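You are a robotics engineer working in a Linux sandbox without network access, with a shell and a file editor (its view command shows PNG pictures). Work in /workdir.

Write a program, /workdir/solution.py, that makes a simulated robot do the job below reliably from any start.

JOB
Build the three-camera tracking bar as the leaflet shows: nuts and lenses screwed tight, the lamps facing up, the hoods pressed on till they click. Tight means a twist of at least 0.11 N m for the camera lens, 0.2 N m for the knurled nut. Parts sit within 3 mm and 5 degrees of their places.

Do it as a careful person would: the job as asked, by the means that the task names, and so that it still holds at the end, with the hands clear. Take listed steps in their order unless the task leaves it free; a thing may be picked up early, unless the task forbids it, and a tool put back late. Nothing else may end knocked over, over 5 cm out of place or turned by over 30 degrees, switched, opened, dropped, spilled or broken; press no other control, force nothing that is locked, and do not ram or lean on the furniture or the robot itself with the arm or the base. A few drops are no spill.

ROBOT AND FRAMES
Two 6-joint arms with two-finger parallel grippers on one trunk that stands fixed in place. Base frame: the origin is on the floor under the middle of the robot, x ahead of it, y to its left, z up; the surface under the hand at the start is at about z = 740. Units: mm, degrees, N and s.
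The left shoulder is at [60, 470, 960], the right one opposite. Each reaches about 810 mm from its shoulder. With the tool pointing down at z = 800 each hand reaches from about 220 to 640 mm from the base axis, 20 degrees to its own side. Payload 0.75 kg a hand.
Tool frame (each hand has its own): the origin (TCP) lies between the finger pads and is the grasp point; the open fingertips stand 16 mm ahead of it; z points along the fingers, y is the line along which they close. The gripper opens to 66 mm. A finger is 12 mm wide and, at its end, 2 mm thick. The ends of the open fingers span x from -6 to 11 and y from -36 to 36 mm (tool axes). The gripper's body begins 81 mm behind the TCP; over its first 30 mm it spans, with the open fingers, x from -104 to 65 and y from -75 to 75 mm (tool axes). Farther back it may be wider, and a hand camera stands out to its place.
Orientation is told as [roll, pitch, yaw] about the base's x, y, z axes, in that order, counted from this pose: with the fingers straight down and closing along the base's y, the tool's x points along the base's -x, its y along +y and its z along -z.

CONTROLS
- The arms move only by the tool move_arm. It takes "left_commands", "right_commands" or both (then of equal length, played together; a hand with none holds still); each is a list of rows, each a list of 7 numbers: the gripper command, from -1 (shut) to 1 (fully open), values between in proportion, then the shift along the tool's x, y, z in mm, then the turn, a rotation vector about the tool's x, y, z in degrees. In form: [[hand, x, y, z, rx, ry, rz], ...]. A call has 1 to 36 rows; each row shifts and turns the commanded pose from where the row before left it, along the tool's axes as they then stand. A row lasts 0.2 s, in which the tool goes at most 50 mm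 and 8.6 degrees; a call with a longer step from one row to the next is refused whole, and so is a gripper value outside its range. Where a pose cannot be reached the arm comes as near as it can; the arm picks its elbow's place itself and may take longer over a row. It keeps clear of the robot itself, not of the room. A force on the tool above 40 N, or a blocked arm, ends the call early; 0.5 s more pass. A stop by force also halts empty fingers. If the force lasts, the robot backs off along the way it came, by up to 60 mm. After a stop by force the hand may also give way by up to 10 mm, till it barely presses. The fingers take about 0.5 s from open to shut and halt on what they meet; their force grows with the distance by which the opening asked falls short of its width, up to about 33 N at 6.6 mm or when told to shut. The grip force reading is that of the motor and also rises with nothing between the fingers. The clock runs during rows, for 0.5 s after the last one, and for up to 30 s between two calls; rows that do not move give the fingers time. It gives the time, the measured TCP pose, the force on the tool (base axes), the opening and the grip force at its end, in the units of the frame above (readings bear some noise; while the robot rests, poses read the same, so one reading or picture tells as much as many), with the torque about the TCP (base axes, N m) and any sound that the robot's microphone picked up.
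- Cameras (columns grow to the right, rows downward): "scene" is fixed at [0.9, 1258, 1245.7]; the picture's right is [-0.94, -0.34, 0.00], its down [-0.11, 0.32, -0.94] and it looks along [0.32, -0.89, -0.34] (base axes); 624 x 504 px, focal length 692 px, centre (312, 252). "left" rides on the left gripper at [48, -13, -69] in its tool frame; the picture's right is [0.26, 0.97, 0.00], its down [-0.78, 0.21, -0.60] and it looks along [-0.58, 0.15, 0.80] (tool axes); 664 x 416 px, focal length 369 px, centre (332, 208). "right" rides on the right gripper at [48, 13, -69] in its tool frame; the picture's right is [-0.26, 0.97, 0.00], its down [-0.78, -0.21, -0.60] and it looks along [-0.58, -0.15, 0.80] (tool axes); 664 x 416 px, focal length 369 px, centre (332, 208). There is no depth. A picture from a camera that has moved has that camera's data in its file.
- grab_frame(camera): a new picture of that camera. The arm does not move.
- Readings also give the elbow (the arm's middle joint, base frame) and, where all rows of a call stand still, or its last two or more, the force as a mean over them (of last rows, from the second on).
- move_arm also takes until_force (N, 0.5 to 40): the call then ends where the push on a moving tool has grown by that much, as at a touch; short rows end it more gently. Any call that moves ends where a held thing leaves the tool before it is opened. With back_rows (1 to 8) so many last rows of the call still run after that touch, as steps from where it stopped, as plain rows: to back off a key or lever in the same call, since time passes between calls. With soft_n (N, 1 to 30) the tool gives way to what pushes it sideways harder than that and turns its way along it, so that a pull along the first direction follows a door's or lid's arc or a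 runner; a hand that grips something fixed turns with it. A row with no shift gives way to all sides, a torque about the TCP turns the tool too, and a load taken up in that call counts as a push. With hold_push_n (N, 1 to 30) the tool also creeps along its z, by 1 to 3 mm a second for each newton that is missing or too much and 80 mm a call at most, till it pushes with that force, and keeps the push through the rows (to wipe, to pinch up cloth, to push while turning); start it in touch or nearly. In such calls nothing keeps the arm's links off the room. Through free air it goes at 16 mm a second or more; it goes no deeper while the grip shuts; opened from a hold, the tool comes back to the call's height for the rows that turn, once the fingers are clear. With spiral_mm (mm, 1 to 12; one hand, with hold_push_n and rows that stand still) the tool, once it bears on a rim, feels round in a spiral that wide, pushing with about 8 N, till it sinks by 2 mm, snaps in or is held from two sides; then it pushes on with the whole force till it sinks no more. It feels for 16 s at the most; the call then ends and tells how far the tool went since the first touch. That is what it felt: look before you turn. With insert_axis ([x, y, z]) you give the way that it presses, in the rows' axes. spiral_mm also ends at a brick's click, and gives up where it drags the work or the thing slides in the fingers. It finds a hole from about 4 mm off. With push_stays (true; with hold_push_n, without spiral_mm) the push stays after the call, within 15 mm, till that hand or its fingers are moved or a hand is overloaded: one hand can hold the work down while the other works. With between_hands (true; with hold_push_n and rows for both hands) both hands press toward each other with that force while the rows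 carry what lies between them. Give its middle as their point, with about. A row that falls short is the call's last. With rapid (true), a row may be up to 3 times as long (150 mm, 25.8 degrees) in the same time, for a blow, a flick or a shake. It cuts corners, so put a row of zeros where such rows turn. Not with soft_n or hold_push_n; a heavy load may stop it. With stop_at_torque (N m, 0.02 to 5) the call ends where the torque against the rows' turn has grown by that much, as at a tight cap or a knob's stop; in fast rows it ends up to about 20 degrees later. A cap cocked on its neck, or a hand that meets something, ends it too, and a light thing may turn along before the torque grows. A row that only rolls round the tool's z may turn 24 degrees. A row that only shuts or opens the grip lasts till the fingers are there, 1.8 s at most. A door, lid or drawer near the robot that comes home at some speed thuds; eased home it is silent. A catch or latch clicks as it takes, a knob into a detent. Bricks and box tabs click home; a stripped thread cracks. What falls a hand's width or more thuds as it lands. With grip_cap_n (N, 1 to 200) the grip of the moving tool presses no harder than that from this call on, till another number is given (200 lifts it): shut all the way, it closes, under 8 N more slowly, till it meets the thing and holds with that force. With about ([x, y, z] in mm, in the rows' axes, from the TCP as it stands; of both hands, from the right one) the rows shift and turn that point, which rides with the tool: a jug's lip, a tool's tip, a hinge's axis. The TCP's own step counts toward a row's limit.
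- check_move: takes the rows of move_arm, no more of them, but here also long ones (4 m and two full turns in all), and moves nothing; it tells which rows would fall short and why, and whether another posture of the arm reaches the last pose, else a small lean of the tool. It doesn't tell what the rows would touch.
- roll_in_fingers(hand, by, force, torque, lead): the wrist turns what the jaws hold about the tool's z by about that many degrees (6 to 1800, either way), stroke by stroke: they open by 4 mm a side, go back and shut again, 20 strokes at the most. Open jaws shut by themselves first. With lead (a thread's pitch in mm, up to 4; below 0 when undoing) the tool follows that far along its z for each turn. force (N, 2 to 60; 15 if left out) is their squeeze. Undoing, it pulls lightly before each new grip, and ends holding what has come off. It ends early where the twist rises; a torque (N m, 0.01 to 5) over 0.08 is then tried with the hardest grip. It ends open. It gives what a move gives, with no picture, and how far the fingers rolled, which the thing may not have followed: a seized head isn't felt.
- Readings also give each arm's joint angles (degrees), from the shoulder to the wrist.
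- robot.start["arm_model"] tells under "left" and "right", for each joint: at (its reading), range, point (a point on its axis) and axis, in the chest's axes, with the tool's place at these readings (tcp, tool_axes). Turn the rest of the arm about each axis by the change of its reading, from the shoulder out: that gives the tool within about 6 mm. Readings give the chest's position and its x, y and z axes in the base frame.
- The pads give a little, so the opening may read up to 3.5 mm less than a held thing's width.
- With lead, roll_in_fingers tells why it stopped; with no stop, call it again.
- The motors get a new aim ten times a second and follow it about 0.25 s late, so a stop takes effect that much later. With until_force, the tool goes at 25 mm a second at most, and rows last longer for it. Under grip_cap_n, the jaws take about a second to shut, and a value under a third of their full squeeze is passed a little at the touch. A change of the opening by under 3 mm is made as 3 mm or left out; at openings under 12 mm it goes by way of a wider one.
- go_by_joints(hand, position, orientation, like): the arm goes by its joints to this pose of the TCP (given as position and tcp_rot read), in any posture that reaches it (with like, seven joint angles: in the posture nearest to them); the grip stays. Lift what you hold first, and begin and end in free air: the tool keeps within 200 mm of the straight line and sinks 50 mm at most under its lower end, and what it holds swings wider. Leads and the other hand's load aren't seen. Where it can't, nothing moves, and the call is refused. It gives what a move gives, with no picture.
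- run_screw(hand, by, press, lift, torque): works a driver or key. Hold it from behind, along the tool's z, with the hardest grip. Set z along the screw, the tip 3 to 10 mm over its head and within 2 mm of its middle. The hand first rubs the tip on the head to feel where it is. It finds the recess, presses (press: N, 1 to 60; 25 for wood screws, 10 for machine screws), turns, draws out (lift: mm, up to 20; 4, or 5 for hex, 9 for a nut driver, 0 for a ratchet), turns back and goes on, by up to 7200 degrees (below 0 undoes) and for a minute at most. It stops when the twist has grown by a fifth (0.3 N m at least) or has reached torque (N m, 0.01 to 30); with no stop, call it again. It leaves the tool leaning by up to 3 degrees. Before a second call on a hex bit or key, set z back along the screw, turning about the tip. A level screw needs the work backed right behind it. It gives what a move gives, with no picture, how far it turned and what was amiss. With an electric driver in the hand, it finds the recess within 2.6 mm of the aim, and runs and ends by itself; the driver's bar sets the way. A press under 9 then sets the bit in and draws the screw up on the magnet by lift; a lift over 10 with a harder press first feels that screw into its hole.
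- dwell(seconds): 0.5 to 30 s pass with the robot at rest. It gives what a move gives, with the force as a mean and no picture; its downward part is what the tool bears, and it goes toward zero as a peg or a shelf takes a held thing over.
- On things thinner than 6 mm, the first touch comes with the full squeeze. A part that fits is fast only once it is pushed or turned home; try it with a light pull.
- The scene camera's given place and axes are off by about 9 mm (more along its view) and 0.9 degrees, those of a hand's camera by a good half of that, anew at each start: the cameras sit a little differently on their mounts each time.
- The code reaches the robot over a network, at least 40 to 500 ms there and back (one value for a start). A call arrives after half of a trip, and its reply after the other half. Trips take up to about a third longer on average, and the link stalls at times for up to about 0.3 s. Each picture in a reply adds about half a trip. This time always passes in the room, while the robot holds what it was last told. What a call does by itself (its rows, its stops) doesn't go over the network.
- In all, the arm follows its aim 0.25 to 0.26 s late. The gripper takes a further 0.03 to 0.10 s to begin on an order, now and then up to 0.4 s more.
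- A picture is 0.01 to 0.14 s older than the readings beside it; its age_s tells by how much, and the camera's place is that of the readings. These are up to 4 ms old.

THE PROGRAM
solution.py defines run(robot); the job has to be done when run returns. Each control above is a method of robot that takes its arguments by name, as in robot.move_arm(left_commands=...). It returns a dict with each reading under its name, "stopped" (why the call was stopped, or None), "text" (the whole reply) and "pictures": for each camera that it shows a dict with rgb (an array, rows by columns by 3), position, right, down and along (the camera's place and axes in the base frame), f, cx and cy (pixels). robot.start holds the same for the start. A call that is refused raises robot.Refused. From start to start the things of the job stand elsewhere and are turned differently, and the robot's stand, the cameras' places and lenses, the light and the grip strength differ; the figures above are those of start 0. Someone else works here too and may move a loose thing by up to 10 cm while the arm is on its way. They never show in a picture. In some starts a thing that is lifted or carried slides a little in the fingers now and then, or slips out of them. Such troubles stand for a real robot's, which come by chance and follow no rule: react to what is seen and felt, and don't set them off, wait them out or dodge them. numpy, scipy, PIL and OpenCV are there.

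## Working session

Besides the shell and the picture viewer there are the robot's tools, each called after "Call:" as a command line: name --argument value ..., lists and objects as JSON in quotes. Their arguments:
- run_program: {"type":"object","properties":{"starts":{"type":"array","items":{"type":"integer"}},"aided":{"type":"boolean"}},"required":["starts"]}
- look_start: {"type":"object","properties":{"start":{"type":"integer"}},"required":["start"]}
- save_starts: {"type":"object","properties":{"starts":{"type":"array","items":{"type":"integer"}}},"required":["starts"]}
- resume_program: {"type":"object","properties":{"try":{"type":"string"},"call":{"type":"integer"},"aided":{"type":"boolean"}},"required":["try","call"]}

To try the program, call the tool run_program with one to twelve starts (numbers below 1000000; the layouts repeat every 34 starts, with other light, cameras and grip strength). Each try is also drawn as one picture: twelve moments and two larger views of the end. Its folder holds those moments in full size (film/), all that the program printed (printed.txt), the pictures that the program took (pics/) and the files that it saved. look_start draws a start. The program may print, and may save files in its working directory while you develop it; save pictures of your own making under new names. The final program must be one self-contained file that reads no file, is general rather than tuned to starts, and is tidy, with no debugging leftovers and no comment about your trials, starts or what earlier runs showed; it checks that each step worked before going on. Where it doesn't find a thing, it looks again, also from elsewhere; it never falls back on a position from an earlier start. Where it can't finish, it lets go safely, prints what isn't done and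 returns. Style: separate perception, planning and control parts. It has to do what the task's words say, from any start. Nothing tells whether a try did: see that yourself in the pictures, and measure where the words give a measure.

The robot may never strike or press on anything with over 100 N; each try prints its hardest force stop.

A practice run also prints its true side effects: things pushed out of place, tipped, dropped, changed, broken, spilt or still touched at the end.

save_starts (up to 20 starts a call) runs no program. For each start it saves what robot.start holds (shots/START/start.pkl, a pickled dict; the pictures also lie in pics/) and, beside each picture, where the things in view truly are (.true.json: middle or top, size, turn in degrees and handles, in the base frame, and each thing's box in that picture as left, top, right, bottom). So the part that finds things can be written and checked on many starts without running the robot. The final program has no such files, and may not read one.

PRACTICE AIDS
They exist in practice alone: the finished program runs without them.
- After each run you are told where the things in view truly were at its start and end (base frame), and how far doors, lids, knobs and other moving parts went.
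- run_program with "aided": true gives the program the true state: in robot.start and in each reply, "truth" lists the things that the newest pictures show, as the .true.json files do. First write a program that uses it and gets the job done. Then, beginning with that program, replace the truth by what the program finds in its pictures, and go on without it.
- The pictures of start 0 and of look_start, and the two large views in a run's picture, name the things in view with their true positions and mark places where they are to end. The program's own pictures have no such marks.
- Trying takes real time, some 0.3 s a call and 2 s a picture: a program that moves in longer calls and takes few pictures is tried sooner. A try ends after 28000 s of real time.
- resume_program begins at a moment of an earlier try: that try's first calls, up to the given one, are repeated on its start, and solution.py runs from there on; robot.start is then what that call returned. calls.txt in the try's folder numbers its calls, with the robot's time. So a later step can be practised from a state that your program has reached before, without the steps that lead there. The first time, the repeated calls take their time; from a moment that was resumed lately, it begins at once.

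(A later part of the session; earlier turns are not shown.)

```bash
cd /workdir && cat src/d_parts.py src/e_finding.py
```

```text
from c_vision import *
# ======================================================================================
# Perception: the parts' looks and measures (mm; a part's origin is the middle of its foot)
# ======================================================================================

STATIONS = (-160.0, 0.0, 160.0)          # pockets, along the chassis
STUDS = (-80.0, 80.0)
BOARDS = (-116.0, -44.0, 44.0, 116.0)    # green circuit boards


def chassis_shape():
    shape = Shape((RED, 1))
    shape.solid(Box((420.6, 68.6), 3.3, 11))
    shape.solid(Box((420.6, 68.6), 3.3, 15.3), Box((411, 58.8), -1, 99))
    shape.rectangle((420.6, 68.6), 15.3, slope=-1, gap=4)
    shape.rectangle((420.6, 68.6), 3.3, slope=1, gap=4)
    for x in STATIONS:
        shape.solid(Box(41.7, 11, 18.1, (x, 0)), Box(34.2, -1, 99, (x, 0)))
        shape.solid(Box(41.7, 11, 19.7, (x, 0)), Box(37.3, -1, 99, (x, 0)))
        shape.rectangle(41.7, 19.7, (RED, -1), (x, 0), outline=None)
        shape.rectangle(34.2, 18.1, (RED, 1), (x, 0))
    for x in BOARDS:
        shape.rectangle((32.1, 24.3), 11.6, (GREEN, 1), (x, 0))
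    for x in STUDS:
        shape.solid(Cylinder(14, 11, 40.5, (x, 0)))
        shape.solid(Cylinder(8, 11, 59, (x, 0)))
        shape.barrel(8, 46, 58, (LIGHT, 1, FAINT), (x, 0), outline=None)
    return shape


def cover_shape():
    shape, opening = Shape((GLASS, 1), play=0.7), (LIGHT, 1, FAINT)
    shape.solid(Box((410, 57.9), 0, 32.8), *[Cylinder(31.8, -1, 99, (x, 0)) for x in STATIONS])
    shape.rectangle((410, 57.9), 32.8, (ANY, 1, FAINT), slope=-1, gap=4)
    shape.rectangle((410, 57.9), 0, slope=1, gap=4)
    shape.uprights((410, 57.9), 0, 32.8)
    for x in STATIONS:
        shape.solid(Cylinder(46.3, 32.8, 35.4, (x, 0)), Cylinder(44.4, 0, 99, (x, 0)))
        shape.circle(31.8, 32.8, opening, (x, 0), outline=opening, half=NEAR)
        shape.circle(31.8, 29.8, opening, (x, 0), outline=opening, half=FAR)
        shape.circle(46.3, 32.8, (LIGHT, -1, FAINT), (x, 0), half=NEAR)
        shape.circle(44.4, 35.4, (LIGHT, -1, FAINT), (x, 0), outline=None, half=FAR)
    return shape


def camera_shape():
    shape = Shape((ANY, 1))
    shape.solid(Box(33.6, 0, 28.2))
    shape.solid(Box(31.6, 0, 29.4))
    shape.solid(Cylinder(19.8, 0, 35.8))
    shape.rectangle(33.6, 28.2, (ANY, 1), corner=3, slope=-1)
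    shape.rectangle(33.6, 0.2, corner=3, slope=1)
    shape.circle(12.9, 37, (GLASS, 1))
    shape.circle(19.8, 35.8, (ANY, 1), count=24, half=FAR)
    return shape


def nut_shape():
    shape = Shape((ANY, 1))
    shape.solid(Cylinder(27, 5.8, 15.6))
    shape.circle(27, 15.6, (ANY, 1), slope=-1)
    shape.circle(27, 5.8, slope=1)
    shape.circle(8.4, 16, (LIGHT, -1), count=20)
    shape.barrel(27, 6.8, 14.6, count=5)
    shape.solid(Cylinder(18, 0, 5.8))
    shape.circle(18, 0, (ANY, 1, FAINT), slope=1, outline=(ANY, 1, FAINT), count=28)
    shape.circle(8.4, 0, (LIGHT, -1), count=20)
    return shape


def lens_shape():
    shape, foot = Shape((BLACK, 1)), (BLACK, 1, FAINT)
    shape.solid(Cylinder(27.2, 0.4, 33.9))
    shape.circle(27.2, 0.4, slope=1, outline=foot)
    shape.circle(26.4, 33.9, slope=-1)
    shape.barrel(27.2, 1, 12.7, outline=foot)
    shape.barrel(28.3, 17, 31)
    shape.circle(27.7, 13.9, (LIGHT, 1), slope=100, outline=None)
    shape.circle(27.7, 15.5, (LIGHT, 1), slope=-100, outline=None)
    shape.circle(20.9, 34.3, (BLUE, 1))
    return shape


def tube_shape(cue, outer, inner, height):
    shape = Shape((cue, 1))
    shape.solid(Cylinder(outer, 0, height), Cylinder(inner, -1, 99))
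    shape.circle(outer, height, slope=-1, count=60)
    shape.circle(outer + 0.3, 0, slope=1, count=60)
    shape.barrel(outer, 0, height)
    shape.circle(inner, height, (cue, 1, FAINT), count=48, hole=True)
    shape.circle(inner + 0.8, 0, slope=1, count=48, hole=True)
    return shape


def fingers_shape(opening):
    """The finger tips' outline in the tool frame."""
    shape = Shape((LIGHT, -1))
    for side in (-1, 1):
        far, near = (np.array([x, side * opening / 2, 17.2]) for x in (-0.8, 9.1))
        outer = near + side * 2.17 * Y
        shape.line(far + 0.7 * X, near - 0.7 * X, (0, side, -1), (LIGHT, -1), gap=0.7)
        shape.line(far - Z / 2, far + 40 * np.array([-0.362, side * 0.1, -1]), (1, side, 0), (LIGHT, -1), gap=1.5)
        shape.line(outer - Z / 2, outer + 30 * np.array([0.195, side * 0.428, -1]), (-1, -side * 0.2, -0.3),
                   (LIGHT, -1), gap=1.5)
    return shape


FINGER_HULLS = (np.array([(-0.8, 0, 17.2), (9.1, 0, 17.2), (9.1, 2.2, 17.2), (-0.8, 2.2, 17.2),
                          (-22.5, 6, -43), (20.8, 4, -43), (20.8, 28, -43), (-22.5, 28, -43)]),
                np.array([(x, y, z) for x, z in ((20, -36), (28.5, -47), (28.5, -60), (-20, -60), (-20, -36))
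                          for y in (5, 32)]))
HAND_HULL = np.array(list(itertools.product((-104, 75), (-75, 75), (-55, -300))))


def finger_hulls(tool, opening):
    return [carry(tool, (hull + opening / 2 * Y) * (1, side, 1)) for side in (-1, 1) for hull in FINGER_HULLS]


def red(picture):
    return picture.tints[RED] > 0.12


def green(picture):
    return grown(picture.tints[GREEN] > 0.045, 1)


def slate(picture):
    return (picture.tints[BLUE] > 0.045) & (picture.light < 0.55)


def black(picture):
    return (picture.light < 0.42) & (np.abs(picture.tints).max(0) < 0.07)


def silver(picture):
    return (cv2.GaussianBlur(picture.tints[BLUE], (0, 0), 1) > 0.018) & (picture.light > 0.45)


def bare(picture):
    return (cv2.GaussianBlur(picture.tints[BLUE], (0, 0), 1) < 0.014) & (np.abs(picture.tints).max(0) < 0.05)


class Kind:
    """A kind of part.

    width is what the fingers close on, with their tips at the height tip over its foot. It looks the
    same after a turn by period (0: it is round). It is first sought resting with one of the tilts.
    """

    def __init__(self, name, count, shape, colour, width, height, tip, period=0, tilts=(0,)):
        self.name, self.count, self.shape, self.colour = name, count, shape, colour
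        self.width, self.height, self.tip, self.period, self.tilts = width, height, tip, period, tilts
        self.long = period == 180

    def resting(self, place, rotation, floor=TABLE):
        """The pose of such a part, turned like this, that touches the floor with its middle over this place."""
        pose = frame(rotation) @ shift(z=-self.height / 2)
        return moved(pose, (*place[:2], floor - self.shape.lowest(pose)))

    def flipped(self, pose):
        """A pose with top and foot exchanged."""
        return pose @ frame(turn_about(Y, 180), self.height * Z)

    def attitudes(self, tilts):
        """Rotations that sample the ways in which it can have these tilts."""
        return [turn_about(Z, yaw) @ turn_about(Y, tilt) for tilt in tilts
                for yaw in (range(0, 360, 45) if tilt % 180 else range(0, max(self.period, 1), 30))]


CHASSIS = Kind("chassis", 1, chassis_shape(), red, 68.6, 15, 12.5, period=180)
COVER = Kind("cover", 1, cover_shape(), slate, 57.8, 33, 11, period=180)
CAMERA = Kind("camera", 3, camera_shape(), silver, 33.6, 37, 14, period=90)
NUT = Kind("nut", 2, nut_shape(), silver, 26.5, 16, 3)
LENS = Kind("lens", 3, lens_shape(), black, 27.2, 34, 15, tilts=(0, 90, 180))
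RING = Kind("lamp ring", 3, tube_shape(GREEN, 42.6, 29.5, 10.1), green, 42.6, 10.1, 3, tilts=(0, 180))
HOOD = Kind("hood", 3, tube_shape(RED, 54.6, 47.2, 34.8), red, 54.6, 34.8, 14)
SMALL_KINDS = (HOOD, RING, LENS, CAMERA, NUT)
from b_kinematics import *
from d_parts import *
# ======================================================================================
# Perception: finding things in a picture
# ======================================================================================

GOOD_SUPPORT = 0.66


def on_table(x, y, yaw):
    return frame(turn_about(Z, yaw), (x, y, TABLE))


def blobs(mask, least=12):
    """Middle, area and mask of each connected patch."""
    count, labels, stats, middles = cv2.connectedComponentsWithStats(mask.astype(np.uint8))
    return [(middles[i], stats[i, cv2.CC_STAT_AREA], labels == i) for i in range(1, count)
            if stats[i, cv2.CC_STAT_AREA] >= least]


def outline(picture, shape, pose, margin=0):
    """The pixels that a shape covers, holes included."""
    return picture.covered([carry(pose, body.corners()) for body, _ in shape.solids], margin)


def sight(picture, shape, guess, doubt, axes=np.eye(3), slide=0.0, hidden_by=(), reaches=(8, 5, 3, 3)):
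    """Fits a shape near a pose; guess and result are in the base frame, doubt is along axes, slide in mm."""
    back, own = inverse(picture.pose), np.kron(np.eye(2), guess[:3, :3].T @ axes)
    distance = max(shape.distance(inverse(back @ guess)[None, :3, 3])[0], 60)
    reaches = [round(reach * max(1, 110 / distance)) for reach in reaches]
    fit = fit_shape(picture, shape, back @ guess, own @ doubt @ own.T, int(slide * picture.f / distance), reaches,
                    [(other, back @ pose) for other, pose in hidden_by])
    fit.pose, fit.distance = picture.pose @ fit.pose, distance
    return fit


def lamps(picture, pose):
    """1 if a ring at this pose shows lamps on its top, -1 if it lacks them, 0 if its top is not in view."""
    points = carry(pose, [18 * level(angle) + 10.5 * Z for angle in range(0, 360, 3)])
    pixels = picture.pixels_of(points).clip(-9, 9999)
    pixels = pixels[picture.usable(pixels)]
    if len(pixels) < 50 or angle_between(picture.pose[:3, 3] - pose[:3, 3], pose[:3, 2]) > 72:
        return 0
    light = picture.sample(pixels[None])[0, :, LIGHT]
    peaks = light - ndimage.grey_opening(light, 9, mode="wrap")
    return 1 if np.mean(peaks > 0.15 * np.percentile(light, 25)) > 0.2 else -1


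def merit(picture, kind, fit):
    """For choosing between fits of a part."""
    return fit.support * fit.count ** 0.25 * (1 + 0.2 * lamps(picture, fit.pose) if kind is RING else 1)


def patches(picture, kind, mask, floor):
    """The pixel, place and mask of each patch that is about as large as a part of this kind on that floor."""
    for middle, area, patch in blobs(mask, 40):
        place = picture.on_plane(middle, floor + kind.height * (0.85 if kind.colour is silver else 0.5))
        distance = np.linalg.norm(place - picture.pose[:3, 3])
        if over_table(place) and distance < 520 and 0.2 < area * (distance / picture.f / kind.width) ** 2 < 3.5:
            yield middle, place, patch


def stands_out(picture, kind, fit, patch, wanted):
    """Whether a fit covers its patch and has bare table around it."""
    inside = outline(picture, kind.shape, fit.pose, 2)
    around = grown(inside, 10) & ~inside & wanted
    return inside[patch].mean() > 0.7 and bare(picture)[around].sum() >= 0.6 * around.sum()


def find_small(picture, kind, wanted, hidden_by):
    """Fits a part of this kind, resting on the table as such parts do, to each patch of its colour."""
    for _, place, patch in patches(picture, kind, kind.colour(picture) & wanted, TABLE):
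        fit = max((sight(picture, kind.shape, kind.resting(place, rotation), spread((8, 8, 2), (0.4, 0.4, 25)),
                         slide=14, hidden_by=hidden_by) for rotation in kind.attitudes(kind.tilts)),
                  key=lambda fit: merit(picture, kind, fit) * min(fit.share, 0.7))
        if fit.support > GOOD_SUPPORT and fit.share > 0.6 and stands_out(picture, kind, fit, patch, wanted):
            yield fit


def tumbled_fits(picture, kind, pixel, floor, hidden_by):
    """Fits of a part that shows at this pixel and touches that floor, from all attitudes."""
    for rotation in kind.attitudes((0, 45, 90) if kind is HOOD else (0, 45, 90, 135, 180)):
        rise = carry(kind.resting(Z, rotation, floor), kind.height / 2 * Z)[2]
        yield sight(picture, kind.shape, kind.resting(picture.on_plane(pixel, rise), rotation, floor),
                    spread((8, 8, 5), (15, 15, 25)), slide=12, hidden_by=hidden_by, reaches=(10, 8, 5, 3, 3))


def find_long(picture, shape, colour, height, wanted, hidden_by):
    """Fits the cover or the bar to a long patch of its colour, of which one end must be in view."""
    length, fits = np.ptp(shape.points[:, 0]), []
    for _, _, patch in blobs(colour(picture) & wanted, 1500):
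        points = picture.on_plane(np.argwhere(patch)[::5, ::-1], TABLE + height)
        if over_table(points).mean() < 0.8:
            continue
        middle, sides, angle = cv2.minAreaRect(np.float32(points[:, :2]))
        pose = on_table(*middle, 90 + wrap(angle + 90 * (sides[1] > sides[0]) - 90, 180))
        for end in (-1, 1) if 130 < max(sides) < length + 90 else ():
            fits.append(sight(picture, shape, pose @ shift(x=end * (length - max(sides)) / 2),
                              spread((12, 12, 2), (0.4, 0.4, 6)), slide=20, hidden_by=hidden_by,
                              reaches=(12, 8, 5, 3, 3)))
    fits = [fit for fit in fits if fit.support > 0.82 and fit.share > 0.4 and sum(fit.ends) > 5 + len(fit.ends) / 2]
    return max(fits, key=lambda fit: fit.support ** 3 * fit.share, default=None)


def find_chassis(picture):
    """Fits the bare chassis from pairs of its green boards; needs only a rough camera pose."""
    eye, fits = picture.pose[:3, 3], []
    boards = [picture.on_plane(middle, TABLE + 11.6)
              for middle, _, patch in blobs((picture.tints[GREEN] > 0.08) & picture.free, 40)
              if red(picture)[grown(patch, 5) & ~patch].mean() > 0.2]
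    for a, b in itertools.combinations(sorted(boards, key=lambda point: point[1]), 2):
        for first, second in zip(BOARDS, BOARDS[1:]):
            scale = (second - first) / np.linalg.norm(b - a)
            if 0.8 < scale < 1.25:
                guess = frame(turn_about(Z, heading(b - a)), eye + scale * (a - eye)) @ shift(-first, 0, -11.6)
                fits.append(fit_shape(picture, CHASSIS.shape, inverse(picture.pose) @ guess,
                                      spread(15, 5), reaches=(14, 9, 5, 3, 3)))
    fits = [fit for fit in fits if fit.support > 0.75 and fit.count > 150]
    return max(fits, key=lambda fit: fit.support ** 3 * fit.count, default=None)


def find_fingers(picture, mount, opening):
    """Fits the finger tips, which tells how the camera really sits on the hand."""
    picture = copy.copy(picture)
    picture.free = np.ones_like(picture.free)
    doubt = adjoint(mount) @ spread((4, 4, 8), 0.3) @ adjoint(mount).T
    fit = fit_shape(picture, fingers_shape(opening), inverse(mount), doubt, reaches=(60, 40, 25, 12, 6, 3, 3))
    return fit if fit.support > 0.8 else None


def misfit(fit, pose, noise):
    """How far a pose in the camera's frame is from a fit, in standard deviations."""
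    covariance = np.linalg.inv(4 * fit.information + 1e-6 * np.eye(6)) + noise
    return np.linalg.solve(np.linalg.cholesky(covariance), step_of(inverse(fit.pose) @ pose))


class Calibration:
    """What an arm's readings leave out: each joint's offset and the camera's true place on the hand."""

    def __init__(self, chain, given_mount):
        self.chain, self.given_mount = chain, given_mount
        self.finger_fits, self.sightings = [], []
        self.set(np.zeros(12))

    DOUBT = np.r_[np.radians([1.2, 0.8, 0.8, 3, 1.5, 4]), 4, 4, 8, np.radians([0.35] * 3)]

    def set(self, values):
        self.values, self.offsets, self.mount = values, values[:6], self.given_mount @ nudge(values[6:])

    def tool(self, joints):
        return self.chain.pose(joints + self.offsets)

    def misfits(self, places):
        """All misfits of this arm's pictures, with the chassis at these places."""
        found = [self.values / self.DOUBT]
        found += [misfit(fit, inverse(self.mount), spread(0.3, 0.1)) for fit in self.finger_fits]
        for joints, fit, place in self.sightings:
            lever = adjoint(inverse(self.mount @ fit.pose))
            seen = inverse(self.tool(joints) @ self.mount) @ places[place]
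            found.append(misfit(fit, seen, lever @ spread(0.7, 0.25) @ lever.T))
        return np.concatenate(found)


def calibrate(calibrations):
    """Adjusts the arms' calibrations together, so that all their views of the chassis agree."""
    starts = {}
    for calibration in calibrations:
        for joints, fit, place in calibration.sightings:
            pose = calibration.tool(joints) @ calibration.mount @ fit.pose
            starts[place] = (*pose[:2, 3], heading(pose[:3, 0]))
    scale = np.r_[np.tile(Calibration.DOUBT, len(calibrations)), np.ones(3 * len(starts))]

    def misfits(values):
        own, shared = np.split(values * scale, [12 * len(calibrations)])
        places = {place: on_table(*value) for place, value in zip(starts, shared.reshape(-1, 3))}
        for calibration, value in zip(calibrations, own.reshape(-1, 12)):
            calibration.set(value)
        return np.concatenate([calibration.misfits(places) for calibration in calibrations])

    values = np.concatenate([calibration.values for calibration in calibrations] + list(starts.values())) / scale
    return misfits(optimize.least_squares(misfits, values, loss="soft_l1", f_scale=2.0, max_nfev=20).x)
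```

```bash
cd /workdir && cat src/f_world.py dev/lab.py dev/k3.py
```

```text
from e_finding import *
import copy
# ======================================================================================
# Perception: what is where on the table
# ======================================================================================


class Thing:
    """A part, or the bar as built so far, where it was last seen; fresh if in the newest picture."""

    def __init__(self, kind, pose, seen_from=np.inf):
        self.kind, self.shape, self.pose, self.seen_from = kind, kind.shape, pose, seen_from
        self.original, self.fresh = self, True

    @property
    def middle(self):
        return carry(self.pose, self.kind.height / 2 * Z)

    @property
    def tilt(self):
        return angle_between(self.pose[:3, 2], Z)

    @property
    def lying(self):
        return 45 < self.tilt < 135

    @property
    def radius(self):
        """Of the patch of table that it covers."""
        return np.hypot(self.kind.width, self.kind.height if self.lying else self.kind.width * (self.kind.period > 0)) / 2

    @property
    def fall(self):
        """The turn that would lay it flat on the side that is nearest to facing down."""
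        down = -self.pose[2, :3]
        side = (1, 1, 0) if self.lying and not self.kind.period else np.abs(down) == np.abs(down).max()
        return turn_between(self.pose[:3, :3] @ (down * side), -Z)

    @property
    def askew(self):
        """Whether it is propped up, not flat on a side."""
        return angle_between(self.fall[:, 2], Z) > 9

    @property
    def upright(self):
        return self.tilt < 45 and not self.askew

    def levelled(self):
        """Its pose, turned about its middle to rest flat, unless it is askew."""
        if self.askew:
            return self.pose
        return frame(self.fall @ self.pose[:3, :3], self.middle) @ shift(z=-self.kind.height / 2)

    def settled(self):
        """The pose that it falls into when it is let go on the table."""
        return self.kind.resting(self.middle, self.fall @ self.pose[:3, :3])

    def distance(self, points):
        return self.shape.distance(carry(inverse(self.pose), points))

    def at(self, pose):
        """The same thing, imagined at another pose."""
        twin = copy.copy(self)
        twin.pose = pose
        return twin


class World:
    """The bar, the loose parts and how well each bit of the table has been searched."""

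    CELLS = np.array([(x, y, TABLE + 15) for x in range(260, 780, 20) for y in range(-620, 621, 20)])

    def __init__(self):
        self.bar = Thing(CHASSIS, None)
        self.bar.shape = chassis_shape()
        self.parts, self.fitted, self.open_slots = [], [], []
        self.unsearched = np.ones(len(self.CELLS))
        self.nearest_x = np.inf
        self.disturbed = set()       # the kinds of which a part has been lost, and may rest in any way

    @property
    def things(self):
        return ([] if self.bar.pose is None else [self.bar]) + self.parts

    def loose(self, kind):
        return [part for part in self.parts if part.kind is kind]

    def fitted_count(self, kind):
        return sum(slot.kind is kind for slot in self.fitted)

    def missing(self):
        """The kinds of which not all parts are accounted for."""
        return [CHASSIS] * (self.bar.pose is None) + [kind for kind in (COVER, *SMALL_KINDS)
                                                      if len(self.loose(kind)) + self.fitted_count(kind) < kind.count]

    def fit(self, part, slot):
        """The part now belongs to the bar."""
        self.parts.remove(part)
        self.open_slots.remove(slot)
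        self.fitted.append(slot)
        self.bar.shape.include(part.shape, np.array([slot.x, 0, slot.seat]))

    def lose(self, thing):
        """The thing is not where it was; it is likeliest to be found near there."""
        self.unsearched = np.maximum(self.unsearched, 0.05 + 3 * np.exp(
            -(np.linalg.norm(self.CELLS[:, :2] - thing.middle[:2], axis=1) / 130) ** 2))
        if thing is self.bar:
            thing.pose = None
        else:
            self.parts.remove(thing.original)
            self.disturbed.add(thing.kind)

    def place(self, thing, pose, held=None):
        """Notes a thing's new pose. What rests on the bar goes along with it."""
        for part in self.parts if thing is self.bar else ():
            if part is not held and part.shape.lowest(part.pose) > TABLE + 7 and thing.distance(part.middle[None]) < 25:
                part.pose = pose @ inverse(thing.pose) @ part.pose
        thing.pose = pose

    def in_front(self, picture, thing):
        """The shapes and poses of the things that may hide this one."""
        line = np.linspace(thing.middle, picture.pose[:3, 3], 20)
        return [(other.shape, other.pose) for other in self.things
                if other is not thing and (thing.kind.long or other.distance(line).min() < 40)]

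    def notice(self, picture, held=None):
        """Takes in a picture: checks the things that it should show, and looks for others."""
        wanted = picture.free.copy()
        for thing in self.things:
            if thing is held or self.confirm(picture, thing, held):
                wanted &= ~outline(picture, thing.shape, thing.pose, 4)
        hiders = [(thing.shape, thing.pose) for thing in self.things]
        if self.bar.pose is None:
            colour, height = (slate, 35) if self.fitted_count(COVER) else (red, 12)
            fit = find_long(picture, self.bar.shape, colour, height, wanted, hiders)
            if fit:
                self.bar.pose, self.bar.seen_from, self.bar.fresh = fit.pose, fit.distance, True
                wanted &= ~outline(picture, self.bar.shape, fit.pose, 4)
        for kind in (COVER, *SMALL_KINDS):
            if self.fitted_count(kind) == kind.count:
                continue
            hiders = [(thing.shape, thing.pose) for thing in self.things if thing.kind.long or thing is held]
            fits = ([find_long(picture, kind.shape, slate, 22, wanted, hiders)] if kind is COVER
                    else find_small(picture, kind, wanted, hiders))
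            for fit in filter(None, fits):
                self.add(Thing(kind, fit.pose, fit.distance), held)
                wanted &= ~outline(picture, kind.shape, fit.pose, 4)
        self.search_slots(picture)
        for kind in SMALL_KINDS:
            if kind in self.disturbed and kind in self.missing() and self.bar.pose is not None:
                self.search_widely(picture, kind, wanted, held)
        self.unsearched[self.in_view(picture, picture.pose)] *= 0.2

    def add(self, new, held):
        for old in list(self.parts):
            overlap = np.linalg.norm(old.middle - new.middle) < (old.kind.width + new.kind.width) / 2.5
            if old is not held and (overlap or old.kind is new.kind is COVER):
                self.parts.remove(old)
        self.parts.append(new)
        self.nearest_x = min(self.nearest_x, new.middle[0])

    def search_slots(self, picture):
        """Looks for missing parts in the slots that are being filled."""
        for slot in self.open_slots if self.bar.pose is not None else ():
            for height in {slot.landing, slot.seat}:
                part = Thing(slot.kind, slot.pose(self.bar, height))
                if slot.kind in self.missing() and not any(slot.holds(self.bar, other) for other in self.parts):
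                    fit = self.measure(picture, part)
                    if fit and fit.support > 0.8 and self.colour_share(picture, part.at(fit.pose)) > 0.25:
                        self.add(Thing(slot.kind, fit.pose, fit.distance), None)

    def search_widely(self, picture, kind, wanted, held):
        """Looks for a lost part that has tumbled, or has come to rest on the bar."""
        bar, hiders = self.bar, [(thing.shape, thing.pose) for thing in self.things]
        mask = kind.colour(picture) & picture.free & ~(slate(picture) & (kind is LENS))
        for part in self.parts + [Thing(slot.kind, slot.pose(bar, slot.seat)) for slot in self.fitted]:
            if part.kind.colour is kind.colour:
                mask &= ~outline(picture, part.shape, part.pose, 3)
        mask, found = grown(~grown(~mask, 2), 2), []
        for floor in TABLE + np.array([0, 46, 64] if self.fitted_count(COVER) else [0, 15, 32]):
            for pixel, place, patch in patches(picture, kind, mask, floor):
                if floor == TABLE or bar.distance(place[None]) < kind.width:
                    found += [fit for fit in tumbled_fits(picture, kind, pixel, floor, hiders)
                              if fit.support > 0.8 and fit.share > 0.5 and self.could_be(Thing(kind, fit.pose))
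                              and stands_out(picture, kind, fit, patch, wanted)]
        if found:
            fit = max(found, key=lambda fit: merit(picture, kind, fit))
            self.add(Thing(kind, fit.pose, fit.distance), held)

    def could_be(self, part):
        """Whether a part could rest at its pose: on the table or on a long thing, and not inside that."""
        points, height = carry(part.pose, part.shape.points), part.shape.lowest(part.pose) - TABLE
        depth = max((thing.shape.depth(carry(inverse(thing.pose), points)).max()
                     for thing in self.things if thing.kind.long), default=-np.inf)
        return height > -7 and depth < 5 and (height < 7 or depth > -7)

    def measure(self, picture, thing):
        """The best fit of a thing near where it is thought to be, or None if that isn't in view."""
        kind, guess, hiders, back = thing.kind, thing.levelled(), self.in_front(picture, thing), inverse(picture.pose)
        edges = Edges(picture, thing.shape, back @ guess, [(shape, back @ pose) for shape, pose in hiders])
        distance = thing.distance(picture.pose[None, :3, 3])
        if (len(edges.points) < 25 if kind.long else edges.share < 0.45) or distance > 480:
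            return None
        if thing is self.bar:
            guess[2, 3] = TABLE
        guesses = [(guess, 0), (guess, 12)]
        if kind.long:
            guesses += [(guess @ shift(x=x), 0) for x in (-5, 5)]
        elif kind is not HOOD and (180 in kind.tilts or kind in self.disturbed):
            guesses += [(kind.flipped(guess), slide) for slide in (0, 12)]

        def likelihood(fit):
            twin = thing.at(fit.pose)
            return (merit(picture, kind, fit) * (1 - 0.006 * np.linalg.norm(twin.middle - thing.middle))
                    * (0.96 if angle_between(fit.pose[:3, 2], guess[:3, 2]) > 20 else 1) * (0.95 if twin.askew else 1))

        tilt = 6 if thing.askew else 0.4
        fits = [sight(picture, thing.shape, guess, spread((4, 4, 2), (tilt, tilt, 1.5 if kind.long else 6)),
                      slide=slide, hidden_by=hiders) for guess, slide in guesses]
        if kind in self.disturbed - {COVER} and distance < 170 and 0.4 < max(fit.support for fit in fits) < 0.8:
            others = tumbled_fits(picture, kind, picture.pixels_of(thing.middle), thing.shape.lowest(guess), hiders)
            fits += [fit for fit in others if fit.support > 0.85 and self.could_be(thing.at(fit.pose))]
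        return max(fits, key=likelihood)

    def colour_share(self, picture, thing):
        """How much of the thing's place in the picture has its colour; all of it, if too little is in view."""
        pixels = outline(picture, thing.shape, thing.pose) & picture.free
        for other in self.things:
            if other is not thing.original and other.distance(np.linspace(thing.middle + 20 * Z, picture.pose[:3, 3], 20)).min() < 10:
                pixels &= ~outline(picture, other.shape, other.pose, 3)
        return thing.kind.colour(picture)[pixels].mean() if pixels.sum() > 100 else 1.0

    def confirm(self, picture, thing, held=None):
        """Measures a thing anew if it is in view. False if the picture doesn't bear its pose out."""
        fit, thing.fresh = self.measure(picture, thing), False
        if fit is None:
            return True
        slid = thing.kind is COVER and sum(fit.ends) < 0.25 * len(fit.ends) - 4
        if fit.support > GOOD_SUPPORT and not slid:
            if fit.distance < max(250, thing.seen_from):
                self.place(thing, fit.pose, held)
                thing.seen_from, thing.fresh = fit.distance, True
            return True
        if slid or (fit.support < 0.45 and fit.count > 100 if thing.kind.long else self.colour_share(picture, thing) < 0.12):
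            self.lose(thing)
        return False

    def in_view(self, picture, camera):
        """Which cells a picture like this one shows well, taken with the camera at that pose."""
        seen = carry(inverse(camera), self.CELLS)
        distance, pixels = np.linalg.norm(seen, axis=1), picture.pixels(seen).clip(-99, 9999)
        shown = (distance < 470) & (camera[2, 3] - TABLE > 0.55 * distance)
        for step in ((20, 0), (-20, 0), (0, 20), (0, -20)):
            shown &= picture.usable(pixels + step)
        return shown
"offline access to saved job states"
import sys,pickle,json,glob,os,time;sys.path.insert(0,'/workdir/src')
from j_job import *
import j_job
from PIL import Image
np.set_printoptions(precision=1,suppress=True,linewidth=220)
SH={k.name:k for k in (CHASSIS,COVER,*SMALL_KINDS)};SH.update({k.name+'.s':k.shape for k in list(SH.values())})
class U(pickle.Unpickler):
    def persistent_load(s,k): return None if k=='robot' else getattr(j_job,k[6:]) if k.startswith('class ') else SH[k]
def state(run,n,d='state'): return U(open(f'/workdir/runs/{run}/{d}/{n}.pkl','rb')).load()
def shot(path):
    s=json.load(open(path+'.json'));s['rgb']=np.array(Image.open(path+'.png').convert('RGB'));return s
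def picture(arm,s):
    arm.joints=arm.chain.nearest(camera_pose(s)@inverse(arm.calibration.given_mount),arm.posture(camera_pose(s)@inverse(arm.calibration.given_mount)))
    return Picture(s,arm.pose@arm.calibration.mount,finger_hulls(arm.pose,arm.opening))
def overlay(s,pic,items,name,k=2,crop=None):
    im=cv2.resize(s['rgb'][...,::-1],None,fx=k,fy=k,interpolation=cv2.INTER_CUBIC);back=inverse(pic.pose)
    for shape,pose,hid in items:
        e=Edges(pic,shape,back@pose,[(a,back@b) for a,b in hid])
        if not len(e.pixels): continue
        o,c=e.match(3)
        for p,ok in zip(e.pixels,(abs(o)<1.3)&(c>.3)): cv2.circle(im,tuple(np.round(((p+.5)*k-.5)*16).astype(int)),20,(0,255,255) if ok else (255,0,255),-1,cv2.LINE_AA,4)
    if crop: im=im[crop[1]*k:crop[3]*k,crop[0]*k:crop[2]*k]
    cv2.imwrite(name,im)
def looked(run,n):
    "job, arm, needed, shot, picture of a logged look (state from just before it)"
    job,arm,needed=state(run,n,'looks');s,truth=pickle.load(open(f'/workdir/runs/{run}/looks/s{n}.pkl','rb'))
    class R:
        def grab_frame(_,camera): return {'pictures':{camera:s}}
    job.rig.robot=R();job.truth=truth
    return job,arm,needed,s
def rebuilt(job):
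    "the bar's composite shape anew, after the shapes have changed"
    w=job.world;w.bar.shape=chassis_shape();w.__dict__.setdefault('open_slots',[]);w.__dict__.setdefault('disturbed',set());job.planner.__dict__.setdefault('used_spots',[]);[(s.__dict__.setdefault('turned',0),s.__dict__.setdefault('slack',3)) for s in sum(job.steps,[])]
    for p in w.parts: p.shape=p.kind.shape
    for slot in w.fitted: w.bar.shape.include(slot.kind.shape,np.array([slot.x,0,slot.seat]))
    return job
def replay(run,n):
    job,arm,needed,s=looked(run,n);rebuilt(job);fits=[]
    import f_world,i_skills,e_finding
    def spy(*a,**k):
        f=e_finding.sight(*a,**k);fits.append(f);return f
    f_world.sight=i_skills.sight=spy;err=None
    try: job.skills.look(arm,*needed)
    except Setback as e: err=str(e)
    for t in job.world.things: t.fit=next((f for f in fits if f.pose is t.pose),None)
    return job,arm,needed,s,err,fits
def truth_of(job,t):
    c=[x for x in job.truth if x['name'].split()[-1]==t.kind.name.split()[-1]]
    return min(c,key=lambda x:np.linalg.norm(np.array(x['centre'][:2])-t.middle[:2])) if c else None
def looks(run,pattern=''):
    import re
    return [int(n) for n,rest in re.findall(r'look (\d+) \w (.*)',open(f'/workdir/runs/{run}/out.txt').read()) if re.search(pattern,rest)]
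from lab import *
import re
pat=sys.argv[1];runs=sys.argv[2:]
rows=[]
for run in runs:
    for n in looks(run,pat):
        job,arm,needed,s,err,fits=replay(run,n)
        if not needed: continue
        part=needed[-1];bar=job.world.bar;T=truth_of(job,part);B=truth_of(job,bar)
        held=job.skills.holder is not None
        if err or part.fit is None and not held: print(run,n,'ERR',err,[round(f.support,2) for f in fits][:12]);continue
        f=next((f for f in fits if f.pose is part.pose),None)
        if T is None or B is None or f is None: continue
        d=(part.middle-bar.pose[:3,3])-(np.array(T['centre'])-[*B['centre'][:2],740])
        e=bar.pose[:3,:3].T@d
        rows.append((held,f.support,*e,part.tilt-T['tilt'],bar.fit.support if bar.fit else 0,bar.pose[2,3]-740))
        if f.support<.75 or abs(e).max()>2.5: print(run,n,'held' if held else '',np.array(rows[-1][1:]).round(2).tolist())
r=np.array(rows)
for h in (0,1):
    q=r[r[:,0]==h][:,1:]
    if len(q): print('held',h,len(q),'mean',q.mean(0).round(2).tolist(),'sd',q.std(0).round(2).tolist(),'min support',q[:,0].min().round(2))
```

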